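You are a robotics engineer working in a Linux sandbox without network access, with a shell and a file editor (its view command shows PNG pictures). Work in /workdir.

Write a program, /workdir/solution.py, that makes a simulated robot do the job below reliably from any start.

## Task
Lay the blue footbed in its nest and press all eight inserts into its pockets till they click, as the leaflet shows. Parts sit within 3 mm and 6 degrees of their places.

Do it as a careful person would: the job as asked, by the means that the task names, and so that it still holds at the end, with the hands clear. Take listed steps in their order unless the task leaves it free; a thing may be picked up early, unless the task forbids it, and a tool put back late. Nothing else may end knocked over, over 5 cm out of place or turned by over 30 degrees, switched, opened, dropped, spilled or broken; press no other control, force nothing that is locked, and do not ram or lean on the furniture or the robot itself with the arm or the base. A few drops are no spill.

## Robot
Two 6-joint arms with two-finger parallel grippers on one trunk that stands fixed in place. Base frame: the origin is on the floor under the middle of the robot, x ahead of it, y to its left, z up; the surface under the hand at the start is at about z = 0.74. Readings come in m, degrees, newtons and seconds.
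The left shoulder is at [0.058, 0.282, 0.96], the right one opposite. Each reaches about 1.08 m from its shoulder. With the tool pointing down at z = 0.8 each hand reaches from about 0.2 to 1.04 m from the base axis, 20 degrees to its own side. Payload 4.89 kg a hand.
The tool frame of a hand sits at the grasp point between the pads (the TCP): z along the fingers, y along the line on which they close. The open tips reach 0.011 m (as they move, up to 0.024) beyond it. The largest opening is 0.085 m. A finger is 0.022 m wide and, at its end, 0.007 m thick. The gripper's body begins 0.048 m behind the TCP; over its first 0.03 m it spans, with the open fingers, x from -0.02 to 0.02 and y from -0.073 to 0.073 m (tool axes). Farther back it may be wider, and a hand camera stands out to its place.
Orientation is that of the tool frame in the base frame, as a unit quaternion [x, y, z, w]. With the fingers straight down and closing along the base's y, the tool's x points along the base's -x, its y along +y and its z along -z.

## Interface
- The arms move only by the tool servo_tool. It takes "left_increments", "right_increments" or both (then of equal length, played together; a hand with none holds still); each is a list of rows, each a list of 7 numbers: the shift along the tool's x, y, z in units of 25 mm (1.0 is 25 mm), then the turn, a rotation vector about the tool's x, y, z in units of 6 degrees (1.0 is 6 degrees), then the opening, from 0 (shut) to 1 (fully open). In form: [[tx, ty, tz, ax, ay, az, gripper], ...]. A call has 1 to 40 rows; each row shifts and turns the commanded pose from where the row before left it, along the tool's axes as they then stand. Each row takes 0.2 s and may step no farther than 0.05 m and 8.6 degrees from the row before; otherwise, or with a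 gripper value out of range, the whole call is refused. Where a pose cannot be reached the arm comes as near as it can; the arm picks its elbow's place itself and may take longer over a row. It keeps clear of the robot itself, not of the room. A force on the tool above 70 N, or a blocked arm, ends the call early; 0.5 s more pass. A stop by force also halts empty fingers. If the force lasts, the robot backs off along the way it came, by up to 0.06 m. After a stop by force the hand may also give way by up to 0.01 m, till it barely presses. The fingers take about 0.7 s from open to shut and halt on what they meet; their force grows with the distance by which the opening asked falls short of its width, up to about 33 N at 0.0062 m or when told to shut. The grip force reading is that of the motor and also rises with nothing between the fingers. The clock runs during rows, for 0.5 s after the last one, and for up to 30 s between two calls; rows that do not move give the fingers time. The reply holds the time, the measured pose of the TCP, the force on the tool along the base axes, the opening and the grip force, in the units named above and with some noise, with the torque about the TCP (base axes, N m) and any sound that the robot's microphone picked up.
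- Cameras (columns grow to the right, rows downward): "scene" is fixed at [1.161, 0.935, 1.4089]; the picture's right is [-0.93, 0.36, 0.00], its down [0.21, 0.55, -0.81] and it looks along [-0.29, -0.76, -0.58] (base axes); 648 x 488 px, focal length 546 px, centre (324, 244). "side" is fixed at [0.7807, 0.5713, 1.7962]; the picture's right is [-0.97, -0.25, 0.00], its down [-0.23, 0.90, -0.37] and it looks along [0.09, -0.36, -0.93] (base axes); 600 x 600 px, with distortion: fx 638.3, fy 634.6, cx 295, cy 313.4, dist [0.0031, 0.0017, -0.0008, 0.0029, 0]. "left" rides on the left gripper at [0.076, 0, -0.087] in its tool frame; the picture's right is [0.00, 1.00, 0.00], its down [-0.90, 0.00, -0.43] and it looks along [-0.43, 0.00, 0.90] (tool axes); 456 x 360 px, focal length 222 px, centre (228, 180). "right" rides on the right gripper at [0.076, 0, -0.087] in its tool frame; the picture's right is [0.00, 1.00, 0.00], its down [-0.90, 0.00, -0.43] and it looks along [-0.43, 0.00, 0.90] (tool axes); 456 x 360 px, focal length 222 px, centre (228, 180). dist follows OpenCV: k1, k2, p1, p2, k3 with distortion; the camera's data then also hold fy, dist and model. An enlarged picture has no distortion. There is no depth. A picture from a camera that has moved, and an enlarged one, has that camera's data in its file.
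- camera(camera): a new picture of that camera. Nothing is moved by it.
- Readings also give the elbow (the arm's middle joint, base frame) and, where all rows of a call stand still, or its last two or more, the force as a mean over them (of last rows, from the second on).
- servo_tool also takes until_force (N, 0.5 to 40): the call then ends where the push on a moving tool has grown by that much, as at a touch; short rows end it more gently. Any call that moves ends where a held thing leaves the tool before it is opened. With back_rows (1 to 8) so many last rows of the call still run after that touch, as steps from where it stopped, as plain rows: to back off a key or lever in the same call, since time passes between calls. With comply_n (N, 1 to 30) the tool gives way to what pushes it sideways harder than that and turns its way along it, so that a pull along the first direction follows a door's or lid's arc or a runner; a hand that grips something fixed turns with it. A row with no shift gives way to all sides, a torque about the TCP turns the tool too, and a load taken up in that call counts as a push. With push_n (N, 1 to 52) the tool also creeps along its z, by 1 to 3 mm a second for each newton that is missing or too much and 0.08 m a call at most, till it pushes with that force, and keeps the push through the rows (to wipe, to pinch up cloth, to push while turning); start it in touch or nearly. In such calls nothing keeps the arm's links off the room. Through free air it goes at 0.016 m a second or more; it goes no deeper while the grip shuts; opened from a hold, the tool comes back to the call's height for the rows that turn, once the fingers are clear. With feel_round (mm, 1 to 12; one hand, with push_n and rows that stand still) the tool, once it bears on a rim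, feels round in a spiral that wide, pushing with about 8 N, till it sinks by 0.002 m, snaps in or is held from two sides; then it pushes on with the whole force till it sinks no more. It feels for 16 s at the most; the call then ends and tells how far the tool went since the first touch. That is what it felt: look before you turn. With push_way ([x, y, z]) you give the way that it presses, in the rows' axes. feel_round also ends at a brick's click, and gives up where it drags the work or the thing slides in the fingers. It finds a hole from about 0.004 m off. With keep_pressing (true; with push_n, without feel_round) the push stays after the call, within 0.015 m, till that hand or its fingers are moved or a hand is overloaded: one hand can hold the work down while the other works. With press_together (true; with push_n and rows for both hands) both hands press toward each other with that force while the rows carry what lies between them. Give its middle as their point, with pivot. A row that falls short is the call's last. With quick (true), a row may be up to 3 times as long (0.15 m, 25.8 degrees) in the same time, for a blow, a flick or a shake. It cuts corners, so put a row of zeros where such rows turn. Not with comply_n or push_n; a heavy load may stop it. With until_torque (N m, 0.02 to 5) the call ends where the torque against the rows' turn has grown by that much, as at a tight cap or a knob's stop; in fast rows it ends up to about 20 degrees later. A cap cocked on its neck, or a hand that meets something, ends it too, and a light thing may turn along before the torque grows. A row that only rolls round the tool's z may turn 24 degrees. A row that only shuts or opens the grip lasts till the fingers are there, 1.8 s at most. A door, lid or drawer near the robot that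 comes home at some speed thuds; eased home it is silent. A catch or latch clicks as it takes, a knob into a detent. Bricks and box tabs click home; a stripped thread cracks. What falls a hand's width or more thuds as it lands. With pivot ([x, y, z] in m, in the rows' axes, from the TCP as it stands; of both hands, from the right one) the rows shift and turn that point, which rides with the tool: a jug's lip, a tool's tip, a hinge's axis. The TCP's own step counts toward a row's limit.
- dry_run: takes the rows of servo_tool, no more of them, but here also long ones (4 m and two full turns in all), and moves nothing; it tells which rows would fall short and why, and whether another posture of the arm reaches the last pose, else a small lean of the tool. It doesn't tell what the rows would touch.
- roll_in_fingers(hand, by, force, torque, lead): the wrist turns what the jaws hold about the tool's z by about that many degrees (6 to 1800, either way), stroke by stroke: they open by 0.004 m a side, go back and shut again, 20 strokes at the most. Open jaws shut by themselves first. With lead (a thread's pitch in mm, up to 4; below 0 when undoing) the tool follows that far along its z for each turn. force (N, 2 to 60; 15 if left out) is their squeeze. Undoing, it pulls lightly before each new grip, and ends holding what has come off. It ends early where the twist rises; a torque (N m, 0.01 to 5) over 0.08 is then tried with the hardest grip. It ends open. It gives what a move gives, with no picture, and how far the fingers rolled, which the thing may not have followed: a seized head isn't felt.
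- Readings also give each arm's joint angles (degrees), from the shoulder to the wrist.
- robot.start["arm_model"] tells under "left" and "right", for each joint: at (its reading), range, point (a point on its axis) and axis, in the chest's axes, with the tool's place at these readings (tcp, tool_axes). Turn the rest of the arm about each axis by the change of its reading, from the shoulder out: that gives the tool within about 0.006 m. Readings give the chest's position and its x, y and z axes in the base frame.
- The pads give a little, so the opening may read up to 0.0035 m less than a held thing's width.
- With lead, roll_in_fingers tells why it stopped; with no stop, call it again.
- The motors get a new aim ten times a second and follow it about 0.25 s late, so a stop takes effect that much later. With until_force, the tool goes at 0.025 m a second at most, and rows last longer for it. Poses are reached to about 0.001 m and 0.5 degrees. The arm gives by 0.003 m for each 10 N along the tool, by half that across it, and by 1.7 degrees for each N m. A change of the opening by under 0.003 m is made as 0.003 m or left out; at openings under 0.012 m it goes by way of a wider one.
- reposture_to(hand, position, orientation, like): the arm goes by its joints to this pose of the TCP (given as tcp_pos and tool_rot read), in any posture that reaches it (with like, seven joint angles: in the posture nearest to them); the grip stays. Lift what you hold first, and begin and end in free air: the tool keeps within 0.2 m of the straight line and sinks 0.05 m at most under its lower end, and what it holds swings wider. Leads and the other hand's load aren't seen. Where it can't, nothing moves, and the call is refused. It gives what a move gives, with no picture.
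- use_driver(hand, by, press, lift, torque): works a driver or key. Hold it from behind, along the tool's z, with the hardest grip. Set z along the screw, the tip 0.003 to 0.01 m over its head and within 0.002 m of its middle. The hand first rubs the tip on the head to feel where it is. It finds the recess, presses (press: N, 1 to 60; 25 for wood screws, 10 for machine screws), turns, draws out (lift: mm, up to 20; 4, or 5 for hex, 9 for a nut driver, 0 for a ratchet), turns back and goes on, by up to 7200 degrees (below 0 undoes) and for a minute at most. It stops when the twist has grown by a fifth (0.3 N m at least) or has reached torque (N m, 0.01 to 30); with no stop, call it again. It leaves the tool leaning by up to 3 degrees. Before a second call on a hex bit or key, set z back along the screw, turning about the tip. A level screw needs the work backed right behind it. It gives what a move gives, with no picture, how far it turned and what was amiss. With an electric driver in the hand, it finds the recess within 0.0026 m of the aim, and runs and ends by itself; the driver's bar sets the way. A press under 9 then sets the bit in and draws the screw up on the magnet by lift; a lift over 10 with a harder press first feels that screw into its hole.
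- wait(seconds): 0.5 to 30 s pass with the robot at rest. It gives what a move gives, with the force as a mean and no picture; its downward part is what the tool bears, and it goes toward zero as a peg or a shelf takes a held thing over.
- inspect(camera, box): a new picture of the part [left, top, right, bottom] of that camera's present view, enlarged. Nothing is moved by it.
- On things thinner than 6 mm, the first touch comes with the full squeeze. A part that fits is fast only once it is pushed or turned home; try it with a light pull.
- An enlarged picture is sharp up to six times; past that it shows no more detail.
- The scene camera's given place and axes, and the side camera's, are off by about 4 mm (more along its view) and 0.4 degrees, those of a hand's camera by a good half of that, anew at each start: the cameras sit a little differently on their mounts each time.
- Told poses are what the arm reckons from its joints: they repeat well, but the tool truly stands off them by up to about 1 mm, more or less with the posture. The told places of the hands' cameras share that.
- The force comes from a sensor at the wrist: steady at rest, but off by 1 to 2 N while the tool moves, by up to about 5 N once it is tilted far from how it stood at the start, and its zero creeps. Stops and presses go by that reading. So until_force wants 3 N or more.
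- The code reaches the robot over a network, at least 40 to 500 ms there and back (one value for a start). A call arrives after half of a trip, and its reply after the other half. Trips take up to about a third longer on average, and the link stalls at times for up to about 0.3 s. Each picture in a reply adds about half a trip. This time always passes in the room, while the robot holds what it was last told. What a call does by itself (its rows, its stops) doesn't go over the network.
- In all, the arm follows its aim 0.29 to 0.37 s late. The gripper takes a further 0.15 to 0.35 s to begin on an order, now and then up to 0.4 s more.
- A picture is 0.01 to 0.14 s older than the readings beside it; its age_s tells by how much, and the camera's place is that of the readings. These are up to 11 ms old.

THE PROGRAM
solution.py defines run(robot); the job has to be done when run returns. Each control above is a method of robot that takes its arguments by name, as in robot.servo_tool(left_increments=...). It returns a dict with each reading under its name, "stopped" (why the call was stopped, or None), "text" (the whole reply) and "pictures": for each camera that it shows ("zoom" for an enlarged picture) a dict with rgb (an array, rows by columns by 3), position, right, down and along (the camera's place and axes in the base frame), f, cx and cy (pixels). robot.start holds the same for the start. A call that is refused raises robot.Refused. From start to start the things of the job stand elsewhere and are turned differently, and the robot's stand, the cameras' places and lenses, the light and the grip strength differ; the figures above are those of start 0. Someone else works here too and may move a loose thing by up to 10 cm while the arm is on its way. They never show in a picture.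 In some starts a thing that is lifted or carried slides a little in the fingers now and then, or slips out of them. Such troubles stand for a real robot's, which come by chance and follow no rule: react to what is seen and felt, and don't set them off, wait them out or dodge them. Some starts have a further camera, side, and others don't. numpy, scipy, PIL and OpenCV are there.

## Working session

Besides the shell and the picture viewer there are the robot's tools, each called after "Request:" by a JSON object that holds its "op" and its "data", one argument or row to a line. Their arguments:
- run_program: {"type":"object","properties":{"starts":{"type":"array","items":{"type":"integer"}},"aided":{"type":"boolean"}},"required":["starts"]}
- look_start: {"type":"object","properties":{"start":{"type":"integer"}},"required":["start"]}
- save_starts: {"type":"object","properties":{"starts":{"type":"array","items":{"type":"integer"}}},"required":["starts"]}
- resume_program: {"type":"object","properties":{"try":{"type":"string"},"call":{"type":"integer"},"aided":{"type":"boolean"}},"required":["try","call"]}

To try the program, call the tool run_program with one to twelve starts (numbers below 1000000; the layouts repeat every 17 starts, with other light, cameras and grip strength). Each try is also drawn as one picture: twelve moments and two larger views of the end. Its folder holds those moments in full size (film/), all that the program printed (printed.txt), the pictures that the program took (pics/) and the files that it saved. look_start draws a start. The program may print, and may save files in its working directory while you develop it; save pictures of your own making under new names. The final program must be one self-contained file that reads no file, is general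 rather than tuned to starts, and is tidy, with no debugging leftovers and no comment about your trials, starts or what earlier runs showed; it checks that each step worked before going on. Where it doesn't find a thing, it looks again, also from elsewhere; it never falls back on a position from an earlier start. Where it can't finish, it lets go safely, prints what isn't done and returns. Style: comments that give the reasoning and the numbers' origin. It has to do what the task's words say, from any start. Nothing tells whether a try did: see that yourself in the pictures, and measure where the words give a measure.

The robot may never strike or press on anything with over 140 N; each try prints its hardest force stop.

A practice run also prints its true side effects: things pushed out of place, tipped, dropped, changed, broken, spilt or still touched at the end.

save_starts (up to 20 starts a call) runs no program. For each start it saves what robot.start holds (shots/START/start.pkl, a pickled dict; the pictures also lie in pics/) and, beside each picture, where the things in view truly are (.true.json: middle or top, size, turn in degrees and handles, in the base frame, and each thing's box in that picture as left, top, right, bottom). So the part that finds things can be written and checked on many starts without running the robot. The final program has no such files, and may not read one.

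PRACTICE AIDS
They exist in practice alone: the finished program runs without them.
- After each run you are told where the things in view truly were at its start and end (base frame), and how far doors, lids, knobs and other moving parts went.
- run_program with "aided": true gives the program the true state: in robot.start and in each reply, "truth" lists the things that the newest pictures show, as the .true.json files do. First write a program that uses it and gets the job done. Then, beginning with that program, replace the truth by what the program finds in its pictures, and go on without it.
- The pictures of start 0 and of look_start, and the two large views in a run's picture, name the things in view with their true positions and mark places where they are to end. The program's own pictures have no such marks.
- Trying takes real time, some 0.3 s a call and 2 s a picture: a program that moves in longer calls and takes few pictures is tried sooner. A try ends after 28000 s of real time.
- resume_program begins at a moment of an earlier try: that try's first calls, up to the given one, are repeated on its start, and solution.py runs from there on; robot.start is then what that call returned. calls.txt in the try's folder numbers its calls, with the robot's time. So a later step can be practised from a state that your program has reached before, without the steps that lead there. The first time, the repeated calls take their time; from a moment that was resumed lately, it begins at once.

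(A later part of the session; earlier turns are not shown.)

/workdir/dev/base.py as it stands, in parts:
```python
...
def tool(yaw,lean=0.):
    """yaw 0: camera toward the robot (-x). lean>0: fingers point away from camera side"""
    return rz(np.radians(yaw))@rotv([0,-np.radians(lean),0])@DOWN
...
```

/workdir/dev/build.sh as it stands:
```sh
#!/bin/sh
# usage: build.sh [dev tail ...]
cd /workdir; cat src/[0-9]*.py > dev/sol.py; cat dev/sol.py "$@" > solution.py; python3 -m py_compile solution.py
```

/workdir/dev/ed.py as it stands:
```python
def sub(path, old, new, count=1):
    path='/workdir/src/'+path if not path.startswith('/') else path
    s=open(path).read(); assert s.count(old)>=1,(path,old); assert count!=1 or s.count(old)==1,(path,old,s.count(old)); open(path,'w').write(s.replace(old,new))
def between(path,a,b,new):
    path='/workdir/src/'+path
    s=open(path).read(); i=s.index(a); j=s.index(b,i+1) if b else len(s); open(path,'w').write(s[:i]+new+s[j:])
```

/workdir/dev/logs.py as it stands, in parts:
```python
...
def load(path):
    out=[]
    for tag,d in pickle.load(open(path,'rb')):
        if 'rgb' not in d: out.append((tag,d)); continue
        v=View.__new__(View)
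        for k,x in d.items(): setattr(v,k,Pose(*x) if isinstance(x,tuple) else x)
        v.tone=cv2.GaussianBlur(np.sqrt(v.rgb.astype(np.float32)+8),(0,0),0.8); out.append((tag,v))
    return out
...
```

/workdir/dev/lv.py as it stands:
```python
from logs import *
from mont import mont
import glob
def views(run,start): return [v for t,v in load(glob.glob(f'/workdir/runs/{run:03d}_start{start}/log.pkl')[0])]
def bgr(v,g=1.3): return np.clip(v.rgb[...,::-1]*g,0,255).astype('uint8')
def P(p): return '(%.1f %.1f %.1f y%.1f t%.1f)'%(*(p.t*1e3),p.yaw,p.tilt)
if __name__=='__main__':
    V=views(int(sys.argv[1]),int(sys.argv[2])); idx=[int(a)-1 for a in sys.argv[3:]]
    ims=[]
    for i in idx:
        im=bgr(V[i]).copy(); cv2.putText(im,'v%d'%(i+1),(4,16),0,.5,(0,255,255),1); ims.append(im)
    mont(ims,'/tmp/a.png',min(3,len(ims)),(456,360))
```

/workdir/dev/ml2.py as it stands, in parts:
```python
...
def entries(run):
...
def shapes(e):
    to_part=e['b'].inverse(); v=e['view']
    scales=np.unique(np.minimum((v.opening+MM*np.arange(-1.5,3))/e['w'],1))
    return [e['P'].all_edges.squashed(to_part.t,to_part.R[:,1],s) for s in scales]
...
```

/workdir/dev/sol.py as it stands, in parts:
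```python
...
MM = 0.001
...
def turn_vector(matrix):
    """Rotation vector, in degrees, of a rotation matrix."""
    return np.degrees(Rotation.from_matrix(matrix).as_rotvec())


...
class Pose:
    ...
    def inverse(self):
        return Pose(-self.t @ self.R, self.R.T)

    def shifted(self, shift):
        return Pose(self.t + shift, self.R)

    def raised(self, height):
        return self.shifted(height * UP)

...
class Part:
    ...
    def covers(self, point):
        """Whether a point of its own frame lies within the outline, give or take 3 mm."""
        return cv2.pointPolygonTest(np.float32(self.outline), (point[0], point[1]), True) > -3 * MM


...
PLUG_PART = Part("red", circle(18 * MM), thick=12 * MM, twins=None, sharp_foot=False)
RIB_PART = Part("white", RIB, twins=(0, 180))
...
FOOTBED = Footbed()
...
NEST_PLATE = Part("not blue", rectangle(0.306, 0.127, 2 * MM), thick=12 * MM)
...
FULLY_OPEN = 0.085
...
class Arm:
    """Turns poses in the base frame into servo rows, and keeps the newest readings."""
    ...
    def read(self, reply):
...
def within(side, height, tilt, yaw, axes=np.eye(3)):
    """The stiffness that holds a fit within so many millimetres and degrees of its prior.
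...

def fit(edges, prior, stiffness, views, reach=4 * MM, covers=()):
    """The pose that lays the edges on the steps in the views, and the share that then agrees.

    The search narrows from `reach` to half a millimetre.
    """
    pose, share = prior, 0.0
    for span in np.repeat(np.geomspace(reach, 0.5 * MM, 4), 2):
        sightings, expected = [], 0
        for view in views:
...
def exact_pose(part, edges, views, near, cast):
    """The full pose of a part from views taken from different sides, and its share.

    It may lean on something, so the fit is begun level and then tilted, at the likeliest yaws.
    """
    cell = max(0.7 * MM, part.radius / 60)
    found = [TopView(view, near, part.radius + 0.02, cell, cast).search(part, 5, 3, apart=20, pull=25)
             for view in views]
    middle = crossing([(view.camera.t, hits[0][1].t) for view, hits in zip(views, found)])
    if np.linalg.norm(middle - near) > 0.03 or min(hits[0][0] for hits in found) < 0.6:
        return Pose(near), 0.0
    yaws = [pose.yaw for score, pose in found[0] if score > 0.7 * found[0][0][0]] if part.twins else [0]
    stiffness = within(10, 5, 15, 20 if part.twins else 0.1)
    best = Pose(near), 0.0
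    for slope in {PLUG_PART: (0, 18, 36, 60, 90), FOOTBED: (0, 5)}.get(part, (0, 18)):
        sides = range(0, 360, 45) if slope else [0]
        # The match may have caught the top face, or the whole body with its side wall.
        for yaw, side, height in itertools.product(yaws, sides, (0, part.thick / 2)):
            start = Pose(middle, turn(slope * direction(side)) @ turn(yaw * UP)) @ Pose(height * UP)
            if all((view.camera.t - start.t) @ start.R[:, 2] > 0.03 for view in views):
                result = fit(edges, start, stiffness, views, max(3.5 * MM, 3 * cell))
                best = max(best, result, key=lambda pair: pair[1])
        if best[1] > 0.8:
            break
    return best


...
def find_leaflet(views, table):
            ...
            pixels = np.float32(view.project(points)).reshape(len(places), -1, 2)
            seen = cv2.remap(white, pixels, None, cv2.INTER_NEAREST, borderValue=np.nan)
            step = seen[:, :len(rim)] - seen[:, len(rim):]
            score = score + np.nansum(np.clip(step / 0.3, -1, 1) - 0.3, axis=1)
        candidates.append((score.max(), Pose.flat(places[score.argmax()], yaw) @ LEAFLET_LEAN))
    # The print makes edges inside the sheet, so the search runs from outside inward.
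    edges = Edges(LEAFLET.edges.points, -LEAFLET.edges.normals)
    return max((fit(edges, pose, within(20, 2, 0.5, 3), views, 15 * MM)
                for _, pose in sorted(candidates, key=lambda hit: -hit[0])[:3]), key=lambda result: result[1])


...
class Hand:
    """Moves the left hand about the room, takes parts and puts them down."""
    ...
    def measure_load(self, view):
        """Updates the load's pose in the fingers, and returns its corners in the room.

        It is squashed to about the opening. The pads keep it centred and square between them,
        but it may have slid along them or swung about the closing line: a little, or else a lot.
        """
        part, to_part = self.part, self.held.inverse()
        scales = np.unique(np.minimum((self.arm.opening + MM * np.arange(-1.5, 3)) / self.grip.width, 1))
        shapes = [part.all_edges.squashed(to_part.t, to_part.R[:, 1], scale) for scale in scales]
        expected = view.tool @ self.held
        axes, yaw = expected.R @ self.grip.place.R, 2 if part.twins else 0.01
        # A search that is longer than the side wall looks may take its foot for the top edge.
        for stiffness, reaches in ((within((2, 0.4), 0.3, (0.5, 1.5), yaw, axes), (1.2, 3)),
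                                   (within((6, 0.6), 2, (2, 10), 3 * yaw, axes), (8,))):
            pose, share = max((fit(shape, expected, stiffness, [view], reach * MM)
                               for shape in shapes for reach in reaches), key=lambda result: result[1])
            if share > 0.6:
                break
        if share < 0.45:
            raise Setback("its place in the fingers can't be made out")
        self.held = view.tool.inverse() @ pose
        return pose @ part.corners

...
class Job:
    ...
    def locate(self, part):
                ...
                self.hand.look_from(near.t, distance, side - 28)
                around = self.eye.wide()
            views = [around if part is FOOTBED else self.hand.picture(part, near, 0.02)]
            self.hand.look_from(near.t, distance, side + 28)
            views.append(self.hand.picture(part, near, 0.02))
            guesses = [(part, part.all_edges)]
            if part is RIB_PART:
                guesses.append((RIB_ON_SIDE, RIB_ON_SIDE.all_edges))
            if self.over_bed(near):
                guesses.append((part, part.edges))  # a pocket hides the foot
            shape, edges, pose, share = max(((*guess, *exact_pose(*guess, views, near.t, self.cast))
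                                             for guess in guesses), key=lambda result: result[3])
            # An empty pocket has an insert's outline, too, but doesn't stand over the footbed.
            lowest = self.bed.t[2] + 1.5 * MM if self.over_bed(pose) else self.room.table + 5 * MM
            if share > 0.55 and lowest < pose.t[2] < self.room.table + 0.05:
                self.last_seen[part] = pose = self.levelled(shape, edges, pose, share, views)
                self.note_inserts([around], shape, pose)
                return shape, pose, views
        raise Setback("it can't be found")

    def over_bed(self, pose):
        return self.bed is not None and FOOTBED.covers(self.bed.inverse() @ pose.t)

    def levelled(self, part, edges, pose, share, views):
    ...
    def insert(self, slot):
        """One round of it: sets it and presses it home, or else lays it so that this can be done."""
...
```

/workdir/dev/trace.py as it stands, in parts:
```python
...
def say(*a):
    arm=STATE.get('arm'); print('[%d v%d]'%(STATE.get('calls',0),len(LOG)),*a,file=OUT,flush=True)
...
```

View /tmp/a.png

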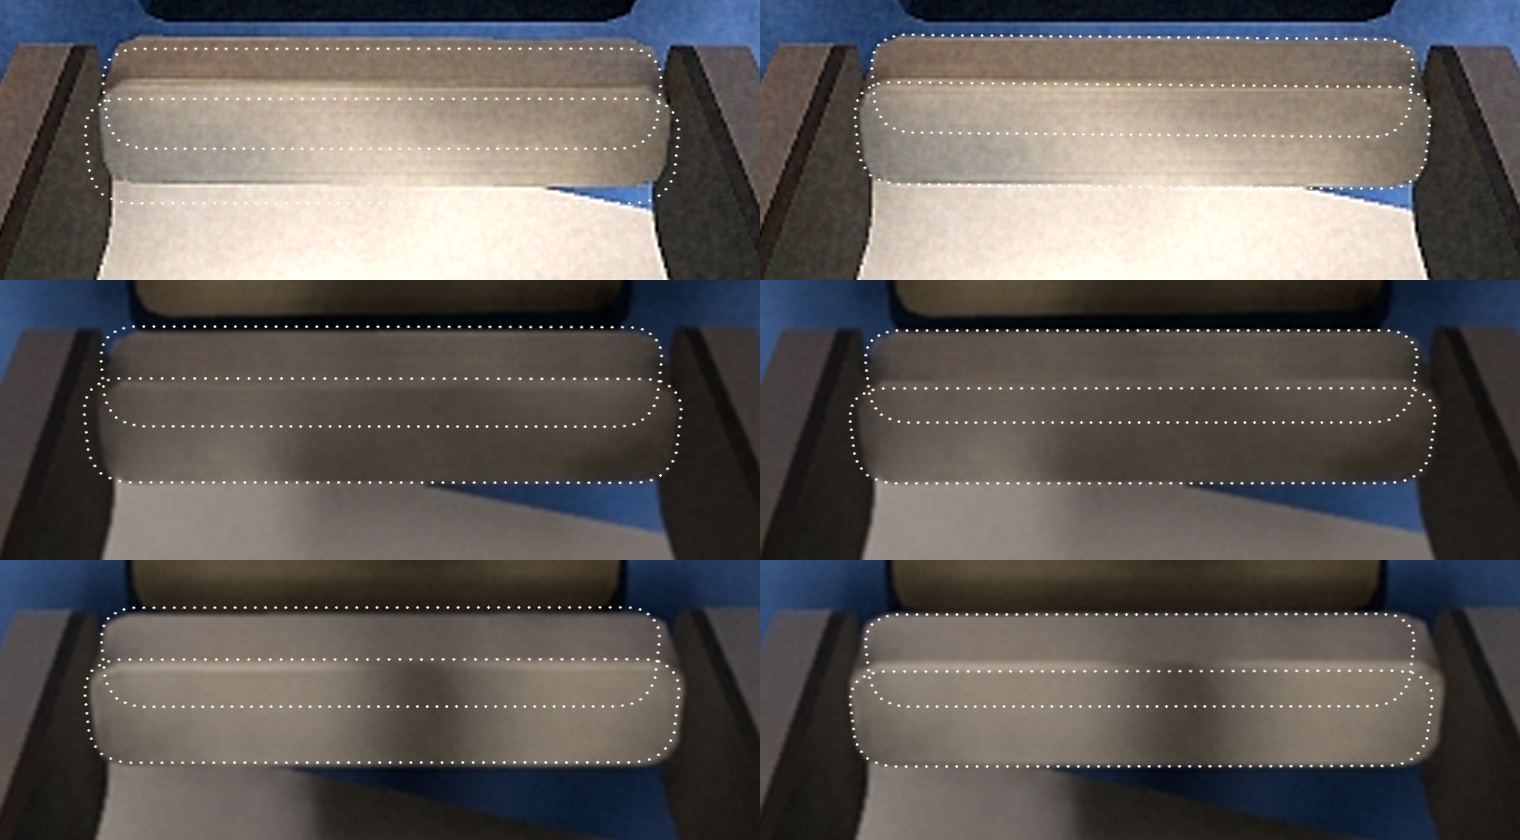

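```bash
cd /workdir/dev; cat > t2.py <<'E'
from ml2 import *
def measure(e):
    v=e['view']; ex=v.tool@e['b']; axes=ex.R@e['place'].R; yaw=2 if e['P'].twins else .01
    tight,loose=within((2,.4),.3,(.5,1.5),yaw,axes),within((6,.6),2,(2,10),3*yaw,axes)
    res=[]
    for down,along,st,reach in ((0,0,tight,1.2),(0,0,tight,3),(3,0,tight,1.2),(0,3,tight,1.2),(0,-3,tight,1.2),(6,0,tight,2),(0,0,loose,8)):
        pr=ex.raised(-down*MM).shifted(along*MM*v.tool.R[:,0])
        p,sh=max((fit(s,pr,st,[v],reach*MM) for s in shapes(e)),key=lambda r:r[1])
        d=(p.t-ex.t)@axes*1e3
        res.append((sh,d[0],d[2],np.linalg.norm(turn_vector(p.R@ex.R.T))))
    return np.array(res)
R=[]
for run in (19,20):
  for e in entries(run):
    R.append((run,e['s'],e['v'],e['part'],e['first'],e['short'],measure(e)))
pickle.dump(R,open('/tmp/R.pkl','wb'))
E
time python3 t2.py; cat > t3.py <<'E'
import pickle,numpy as np
R=pickle.load(open('/tmp/R.pkl','rb')); print(len(R))
for run,s,v,part,first,short,r in R:
    sc=r[:,0]-.04*(abs(r[:,1])+abs(r[:,2]))-.01*r[:,3]
    k=sc.argmax(); second=np.sort(sc[2:])[-1]
    if k>1 or r[k,0]<.6 or (second>sc[k]-.04 and abs(r[2+sc[2:].argmax(),1:3]-r[k,1:3]).max()>1): print(run,s,v,part[:5],first,short,'k',k,np.round(r[k],2),'| nominal',np.round(r[sc[:2].argmax()],2),'margin %.2f'%(second-sc[:2].max()))
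E
python3 t3.py
```

```text
162
19 16 25 FOOTB True None k 6 [ 0.92  0.23 -0.59  0.37] | nominal [ 0.89  0.13 -0.21  0.3 ] margin 0.01
19 16 26 FOOTB False 0.55 k 3 [ 0.92  0.01 -0.15  0.1 ] | nominal [ 0.93  0.04 -0.16  0.1 ] margin 0.00
19 16 33 RING_ True -0.27 k 6 [0.89 0.19 0.4  0.96] | nominal [0.88 0.53 0.03 0.46] margin 0.01
19 16 46 PLUG_ True 5.1 k 6 [0.82 0.19 0.41 0.69] | nominal [0.79 0.45 0.02 0.05] margin 0.01
19 16 56 RIB_P True 0.72 k 0 [ 0.84  0.21 -0.05  0.6 ] | nominal [ 0.84  0.21 -0.05  0.6 ] margin -0.03
19 16 83 RIB_P True 2.23 k 6 [ 0.87  1.09 -1.39  1.78] | nominal [ 0.75  0.07 -0.01  0.64] margin 0.02
19 16 90 YELLO True 2.34 k 6 [ 0.88 -0.34  1.23  2.03] | nominal [ 0.8   0.43 -0.02  0.93] margin 0.02
19 16 96 GREEN True 2.09 k 6 [ 0.9   0.87 -1.74  1.35] | nominal [ 0.77  0.03 -0.08  0.74] margin 0.03
19 16 118 PURPL True 1.45 k 6 [0.92 6.46 0.08 0.77] | nominal [ 0.49 -1.2   0.01  0.25] margin 0.21
19 8 16 FOOTB True None k 3 [ 0.91  0.24 -0.19  0.31] | nominal [ 0.91  0.27 -0.19  0.31] margin 0.00
19 8 17 FOOTB False 0.89 k 3 [ 0.93  0.01 -0.12  0.06] | nominal [ 0.93  0.04 -0.13  0.06] margin 0.00
19 8 30 PLUG_ True 0.17 k 6 [ 0.86 -0.03  0.54  0.2 ] | nominal [ 0.84  0.35 -0.01  0.28] margin 0.00
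19 8 70 RIB_P True -0.03 k 6 [ 0.9  -0.93 -1.38  4.05] | nominal [ 0.74 -0.58 -0.    0.7 ] margin 0.06
19 8 76 YELLO True -0.15 k 6 [ 0.87 -0.15  0.94  1.66] | nominal [ 0.82  0.36 -0.01  0.61] margin 0.01
19 8 82 GREEN True -0.94 k 6 [ 0.9   0.44 -1.14  0.94] | nominal [ 0.77 -0.2  -0.01  0.41] margin 0.07
19 8 94 PURPL True 1.66 k 6 [0.93 0.1  0.51 1.94] | nominal [ 0.9   0.5  -0.02  1.13] margin 0.01
20 102 16 FOOTB True None k 6 [ 0.93  0.02 -0.34  0.38] | nominal [ 0.91 -0.05 -0.14  0.06] margin 0.01
20 102 17 FOOTB False 1.08 k 3 [ 0.93  0.03 -0.08  0.21] | nominal [ 0.94  0.06 -0.1   0.21] margin 0.00
20 102 24 RING_ True 0.21 k 6 [ 0.9  -0.18  0.26  0.62] | nominal [ 0.88 -0.02  0.02  0.11] margin 0.01
20 102 30 PLUG_ True 0.25 k 6 [ 0.88 -0.18  0.06  2.96] | nominal [ 0.58 -0.06  0.02  0.57] margin 0.27
20 102 42 RIB_P True -0.36 k 6 [ 0.84  0.45 -0.75  1.39] | nominal [ 0.73  0.06 -0.01  0.54] margin 0.06
20 102 49 RIB_P True 0.44 k 6 [ 0.83  0.36 -0.48  0.75] | nominal [ 0.76  0.07 -0.01  0.13] margin 0.04
20 102 55 YELLO True 1.86 k 6 [ 0.93 -0.45 -1.27  1.33] | nominal [ 0.73  0.28 -0.04  0.33] margin 0.13
20 102 61 GREEN True 4.98 k 6 [ 0.91  0.24 -3.08  4.3 ] | nominal [0.61 1.72 0.   1.07] margin 0.20
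20 102 62 GREEN False 5.13 k 6 [ 0.89 -1.43 -2.71  3.53] | nominal [ 0.62 -0.16  0.01  0.5 ] margin 0.08
20 102 63 GREEN False 4.76 k 6 [ 0.9  -1.25 -2.79  3.49] | nominal [0.6  0.04 0.01 0.37] margin 0.10
20 102 64 GREEN False 5.44 k 6 [ 0.87 -1.25 -2.65  3.26] | nominal [ 0.61 -0.04  0.    0.24] margin 0.07
20 102 77 GREEN True 0.65 k 6 [ 0.89  0.41 -0.47  0.53] | nominal [ 0.84  0.08 -0.07  0.39] margin 0.01
20 102 89 PURPL True 2.06 k 6 [ 0.94 -0.36 -1.95  4.24] | nominal [0.73 0.81 0.01 1.93] margin 0.13
20 102 90 PURPL False 1.5 k 0 [0.82 0.15 0.02 1.25] | nominal [0.82 0.15 0.02 1.25] margin -0.00
20 102 91 PURPL False 2.44 k 0 [ 0.84 -0.01  0.01  0.76] | nominal [ 0.84 -0.01  0.01  0.76] margin -0.02
20 102 92 PURPL False 0.1 k 0 [ 0.87  0.02 -0.01  0.29] | nominal [ 0.87  0.02 -0.01  0.29] margin -0.02
20 103 24 RING_ True -0.03 k 6 [ 0.85 -0.16 -0.11  0.68] | nominal [ 0.85 -0.24 -0.02  0.53] margin 0.00
20 103 43 RIB_P True 1.95 k 0 [ 0.59  0.06 -0.01  0.08] | nominal [ 0.59  0.06 -0.01  0.08] margin -0.01
20 103 70 PINK_ True -0.16 k 6 [0.91 0.55 1.11 2.35] | nominal [ 0.8  -0.29  0.03  1.35] margin 0.05
20 103 76 PURPL True 0.65 k 6 [ 0.92  0.49 -0.93  0.72] | nominal [ 0.84 -0.13 -0.06  0.26] margin 0.03
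20 104 16 FOOTB True None k 6 [ 0.84 -0.19  0.45  0.65] | nominal [ 0.82 -0.35  0.14  0.6 ] margin 0.01
20 104 24 RING_ True 0.02 k 6 [0.85 0.15 0.74 1.03] | nominal [0.83 0.86 0.01 0.69] margin 0.02
20 104 36 RIB_P True 2.02 k 6 [ 0.92 -0.45 -0.53  2.02] | nominal [ 0.85 -0.2   0.01  1.02] margin 0.02
20 104 43 RIB_P True 1.12 k 6 [ 0.95  0.97 -1.39  3.42] | nominal [0.72 0.72 0.01 1.49] margin 0.15
20 104 52 YELLO True 0.3 k 6 [ 0.97  0.03 -0.12  0.27] | nominal [ 0.96 -0.03 -0.02  0.25] margin 0.00
20 104 58 GREEN True 3.2 k 1 [ 0.69  0.12 -0.08  0.81] | nominal [ 0.69  0.12 -0.08  0.81] margin -0.03
20 104 59 GREEN False 3.12 k 6 [ 0.81  1.17 -0.32  2.84] | nominal [ 0.75  0.56 -0.03  2.06] margin 0.01
20 104 60 GREEN False 3.38 k 6 [ 0.79  0.72 -0.28  1.31] | nominal [ 0.75  0.29 -0.07  0.56] margin 0.01
20 104 61 GREEN False 2.68 k 6 [ 0.8   0.56 -0.29  1.05] | nominal [ 0.76  0.1  -0.06  0.18] margin 0.00
20 104 67 PINK_ True 1.1 k 6 [ 0.93 -0.11 -0.17  0.44] | nominal [ 0.92 -0.17 -0.02  0.46] margin 0.01
20 105 21 FOOTB True None k 6 [ 0.95 -0.14 -0.63  0.69] | nominal [ 0.92 -0.24 -0.22  0.89] margin 0.01
20 105 41 RIB_P True 0.81 k 6 [0.8  0.01 0.15 1.16] | nominal [ 0.78  0.03 -0.01  0.75] margin 0.00
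20 105 54 YELLO True 2.34 k 6 [ 0.91  0.69 -1.32  2.37] | nominal [0.76 0.09 0.   0.61] margin 0.05
20 105 60 GREEN True -0.34 k 6 [ 0.9   0.57 -1.23  0.79] | nominal [ 0.82 -0.08 -0.09  0.52] margin 0.01
20 105 72 PURPL True -0.5 k 6 [ 0.93  0.35 -0.97  0.86] | nominal [ 0.81 -0.34 -0.01  0.21] margin 0.07
20 106 17 FOOTB False 1.09 k 4 [ 0.9  -0.04  0.    0.16] | nominal [ 0.9  -0.08  0.02  0.16] margin 0.00
20 106 30 PLUG_ True 0.12 k 6 [ 0.88  0.16 -0.04  2.28] | nominal [ 0.78  0.14 -0.02  0.79] margin 0.09
20 106 75 PURPL True 0.86 k 6 [ 0.84  0.42 -0.09  1.28] | nominal [ 0.81  0.36 -0.01  0.82] margin 0.01
20 107 16 FOOTB True None k 6 [ 0.93  0.27 -0.89  0.75] | nominal [ 0.86  0.14 -0.2   0.77] margin 0.04
20 107 17 FOOTB False 1.35 k 6 [ 0.93  0.15 -0.69  0.5 ] | nominal [ 0.88  0.02 -0.19  0.14] margin 0.01
20 107 30 PLUG_ True 4.88 k 6 [ 0.95  0.12 -0.11  1.46] | nominal [ 0.89  0.02 -0.01  0.33] margin 0.03
20 107 43 RIB_P True 0.74 k 6 [ 0.92 -0.02  0.02  1.35] | nominal [ 0.9  -0.04  0.03  0.96] margin 0.02
20 107 49 YELLO True 0.1 k 6 [ 0.86  0.49 -0.4   1.06] | nominal [0.81 0.3  0.02 0.41] margin 0.01
20 107 65 PINK_ True 1.65 k 6 [ 0.88 -3.5  -1.34  2.31] | nominal [ 0.7  -2.68 -0.04  1.34] margin 0.09
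20 107 71 PURPL True -0.17 k 6 [ 0.88  1.99 -0.    0.73] | nominal [ 0.86  1.95 -0.    0.36] margin 0.02
20 108 16 FOOTB True None k 3 [ 0.91  0.36 -0.17  0.51] | nominal [ 0.91  0.41 -0.17  0.51] margin 0.00
20 108 36 RIB_P True 0.07 k 6 [ 0.79  0.34 -0.03  4.39] | nominal [ 0.69 -0.21 -0.    0.7 ] margin 0.06
20 109 16 FOOTB True None k 6 [ 0.92  0.01 -0.67  0.73] | nominal [ 0.88 -0.1  -0.18  0.62] margin 0.02
20 109 62 RIB_P True 2.35 k 6 [ 0.87  0.82 -0.92  0.45] | nominal [ 0.8   0.33 -0.03  0.43] margin 0.02
20 109 78 YELLO True 1.84 k 6 [ 0.93  1.06 -1.53  1.08] | nominal [ 0.77  0.22 -0.08  0.11] margin 0.06
20 109 95 GREEN True 1.69 k 0 [ 0.86 -0.   -0.03  0.31] | nominal [ 0.86 -0.   -0.03  0.31] margin -0.00
20 109 118 PURPL True 0.91 k 6 [0.94 0.04 0.48 2.28] | nominal [0.89 0.41 0.   1.48] margin 0.03
20 110 16 FOOTB True None k 6 [ 0.86  3.69 -1.73  1.7 ] | nominal [ 0.74  2.45 -0.08  2.64] margin 0.01
20 110 17 FOOTB False 3.21 k 1 [ 0.75 -0.   -0.08  0.34] | nominal [ 0.75 -0.   -0.08  0.34] margin -0.00
20 110 24 RING_ True 0.19 k 6 [ 0.86 -0.03 -0.28  0.18] | nominal [ 0.85  0.11 -0.04  0.29] margin 0.00
20 110 30 PLUG_ True -0.1 k 6 [ 0.86 -0.07  0.16  0.71] | nominal [ 0.83 -0.17 -0.    0.21] margin 0.03
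20 110 40 RIB_P True 0.48 k 6 [ 0.88 -1.74 -1.05  4.34] | nominal [ 0.68 -0.96  0.    1.34] margin 0.10
20 110 71 YELLO True 0.18 k 6 [ 0.83 -0.29  0.89  1.58] | nominal [0.76 0.2  0.02 0.56] margin 0.02
20 110 84 GREEN True 3.99 k 6 [ 0.91  1.06 -1.97  1.95] | nominal [ 0.72 -0.02 -0.07  0.74] margin 0.06
20 110 97 PURPL True 0.17 k 6 [ 0.89 -0.05  0.64  1.65] | nominal [0.86 0.4  0.01 1.03] margin 0.02
20 111 16 FOOTB True None k 3 [ 0.9   0.3  -0.09  0.45] | nominal [ 0.9   0.35 -0.09  0.45] margin 0.00
20 111 24 RING_ True 0.74 k 0 [ 0.9  -0.31 -0.01  0.2 ] | nominal [ 0.9  -0.31 -0.01  0.2 ] margin -0.03
20 111 30 PLUG_ True -0.03 k 6 [ 0.94 -0.56 -0.3   0.61] | nominal [ 0.91 -0.35 -0.01  0.35] margin 0.00
20 111 50 RIB_P True 0.71 k 6 [ 0.86  0.41 -1.29  1.49] | nominal [ 0.72 -0.27 -0.03  0.39] margin 0.08
20 111 63 YELLO True 0.14 k 6 [ 0.93  1.   -1.39  1.04] | nominal [ 0.8   0.17 -0.01  0.04] margin 0.03
20 111 80 GREEN True 1.36 k 6 [ 0.94  1.09 -1.43  1.45] | nominal [ 0.8   0.29 -0.08  0.36] margin 0.05
20 111 86 PINK_ True 0.71 k 0 [ 0.9  -0.14 -0.03  0.57] | nominal [ 0.9  -0.14 -0.03  0.57] margin -0.02
20 111 92 PURPL True 1.2 k 6 [ 0.95  0.29 -0.81  3.82] | nominal [ 0.72 -0.09 -0.05  2.52] margin 0.17
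20 111 93 PURPL False 0.24 k 6 [ 0.95  0.22 -0.35  0.96] | nominal [ 0.93  0.02 -0.06  0.9 ] margin 0.00
20 112 16 FOOTB True None k 6 [ 0.91 -0.33 -0.77  0.73] | nominal [ 0.87 -0.64 -0.15  0.68] margin 0.03
20 112 17 FOOTB False 1.11 k 6 [ 0.96  0.3  -0.68  0.43] | nominal [ 0.93  0.18 -0.2   0.61] margin 0.01
20 112 30 PLUG_ True 0.26 k 6 [ 0.89 -0.18 -0.15  1.14] | nominal [ 0.87 -0.26 -0.02  0.46] margin 0.01
20 112 70 GREEN True -0.45 k 1 [ 0.91 -0.01 -0.04  0.13] | nominal [ 0.91 -0.01 -0.04  0.13] margin -0.02
20 112 76 PINK_ True 0.44 k 6 [ 0.88 -0.13 -0.35  0.8 ] | nominal [ 0.87 -0.22 -0.02  0.56] margin 0.01
20 118 17 FOOTB True None k 6 [0.9  0.18 0.33 0.72] | nominal [0.9  0.26 0.11 0.47] margin 0.00
20 118 18 FOOTB False 1.19 k 4 [0.9  0.01 0.05 0.11] | nominal [ 0.9  -0.05  0.06  0.12] margin 0.00
20 118 48 RIB_P True 0.11 k 4 [ 0.85  0.01 -0.09  0.59] | nominal [ 0.84 -0.03 -0.05  0.64] margin 0.00
20 118 54 YELLO True 0.34 k 6 [ 0.91  0.29 -0.99  1.53] | nominal [ 0.82 -0.29 -0.03  0.58] margin 0.04
20 118 60 GREEN True 0.31 k 6 [ 0.9   0.48 -1.1   1.64] | nominal [ 0.82 -0.16 -0.06  0.63] margin 0.01
20 118 66 PINK_ True 0.51 k 6 [ 0.84 -2.79 -1.88  6.04] | nominal [ 0.34 -2.08 -0.08  1.1 ] margin 0.36
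real	1m20.667s
user	1m20.164s
sys	0m0.694s
```

```bash
cd /workdir; python3 - <<'E'
import sys; sys.path.insert(0,'dev')
from ed import sub, between
between('70_hand.py','''        # A search that is longer than the side wall''','''        if share < 0.45:''','''        little = within((2, 0.4), 0.3, (0.5, 1.5), yaw, axes)
        much = within((6, 0.6), 2, (2, 10), 3 * yaw, axes)

        def best(stiffness, *searches):
            return max((fit(shape, expected.raised(-down * MM), stiffness, [view], reach * MM)
                        for shape in shapes for down, reach in searches), key=share_of)

        # A search that is longer than the side wall looks may take its foot for the top edge, so
        # short ones are tried too. One view tells depth poorly: a large slide has to fit clearly better.
        kept, slid = best(little, (0, 1.2), (0, 3)), best(much, (0, 3), (0, 8), (3, 1.2))
        pose, share = slid if share_of(slid) > share_of(kept) + 0.1 else kept
''')
sub('40_vision.py','''def fit(edges, prior''','''def share_of(result):
    return result[-1]


def fit(edges, prior''')
for f in ('50_search.py','80_job.py'):
    s=open('src/'+f).read()
    for k in ('key=lambda result: result[1]','key=lambda result: result[3]','key=lambda pair: pair[1]'): s=s.replace(k,'key=share_of')
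    open('src/'+f,'w').write(s)
sub('80_job.py','''            # An empty pocket has an insert's outline, too, but doesn't stand over the footbed.
            lowest = self.bed.t[2] + 1.5 * MM if self.over_bed(pose) else self.room.table + 5 * MM
            if share > 0.55 and lowest < pose.t[2] < self.room.table + 0.05:''','''            if share > 0.55 and self.stands_out(pose):''')
sub('80_job.py','''    def over_bed(self, pose):
        return self.bed is not None and FOOTBED.covers(self.bed.inverse() @ pose.t)
''','''    def over(self, base, pose):
        """Whether the pose is over the footbed in its nest, or over the nest's plate."""
        return self.bed is not None and base.covers(self.bed.inverse() @ pose.t)

    def stands_out(self, pose):
        """Empty pockets and the nest's rim look like inserts, too, but nothing stands on them."""
        lowest = (NEST_PLATE.thick + FOOTBED.thick + 1.5 * MM if self.over(FOOTBED, pose)
                  else NEST_PLATE.thick + 6 * MM if self.over(NEST_PLATE, pose) else 5 * MM)
        return lowest < pose.t[2] - self.room.table < 0.05
''')
sub('80_job.py','self.over_bed(near)','self.over(FOOTBED, near)')
sub('80_job.py','self.over_bed(pose)','self.over(FOOTBED, pose)')
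E
dev/build.sh dev/trace.py; grep -n "over_bed\|key=lambda" dev/sol.py; grep -n "Refused" dev/sol.py
```

```text
363:                self.aim = min(passed, key=lambda pose: np.linalg.norm(pose.t - self.pose.t))
705:    return sorted(found, key=lambda hit: -hit[0])
785:                for _, pose in sorted(candidates, key=lambda hit: -hit[0])[:3]), key=share_of)
948:        for cost, grip, hold in sorted(takes, key=lambda take: take[0]):
977:        for cost, spot, spin in sorted(places, key=lambda place: place[0]):
1284:                top = min(self.room.table + part.thick + np.array(levels), key=lambda z: abs(z - flat.t[2]))
1443:            hand.travel(min(tools, key=lambda tool: np.linalg.norm(tool.t - self.arm.pose.t)
1571:                   key=lambda tool: self.room.trouble(tool, arm.jaws) + tool.tilt / 4
1633:            except (Setback, self.robot.Refused) as setback:
1645:        except (Setback, self.robot.Refused) as setback:
```

```bash
cd /workdir; cat > dev/drop.py <<'E'

_follow=Arm.follow; _take=Hand.take; DROP={'armed':False,'n':collections.Counter()}
def take(s,part,pose,plan):
    _take(s,part,pose,plan)
    if 'rng' not in DROP: DROP['rng']=np.random.default_rng(int(s.eye.lens[0]*1e4+pose.t[0]*1e7)%2**31)
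    DROP['armed']=DROP['n'][part]<(3 if part is PLUG_PART else 2 if part is RIB_PART else 1) and DROP['rng'].random()<(.3 if part is FOOTBED else .8); DROP['part']=part
def follow(s,poses,**g):
    if not (DROP['armed'] and len(poses)>5 and not g): return _follow(s,poses,**g)
    DROP['armed']=False; DROP['n'][DROP['part']]+=1
    k=int(DROP['rng'].integers(0,min(len(poses),38)-2)); path=[s.aim]+poses[:k+3]
    steps=[a.inverse()@b for a,b in zip(path,path[1:])]
    rows=[[*st.t/.025,*turn_vector(st.R)/6,min(1,(s.jaws+(.016 if i>=k else 0))/FULLY_OPEN)] for i,st in enumerate(steps)]
    s.read(s.robot.servo_tool(left_increments=np.array(rows).tolist())); s.aim=path[-1]; s.jaws=rows[-1][-1]*FULLY_OPEN
    t=s.robot.camera(camera='scene').get('truth'); t=t['things'] if isinstance(t,dict) else t
    x=min((x for x in t if x['name'] not in('cushion board','footbed nest') and (x['name']!='blue footbed' or DROP['part'] is FOOTBED) and {'red':'plug','orange':'ring','white':'rib'}.get(DROP['part'].colour,DROP['part'].colour) in x['name'] and 'cloth' not in x['name']),key=lambda x:np.linalg.norm(np.array(x['centre'])-s.pose.t),default={})
    say('DROPPED',x.get('name'),x.get('centre'),'tilt',x.get('tilt')); s.stopped='test drop'; return False
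Hand.take=take; Arm.follow=follow
_work=Job.work
def work(s):
    import builtins; p=builtins.print
    builtins.print=lambda *a,**k: p(*a,**k) if k or 'test drop' not in str(a) else None
    return _work(s)
Job.work=work
E
dev/build.sh dev/trace.py dev/drop.py
```

```text
(no output)
```

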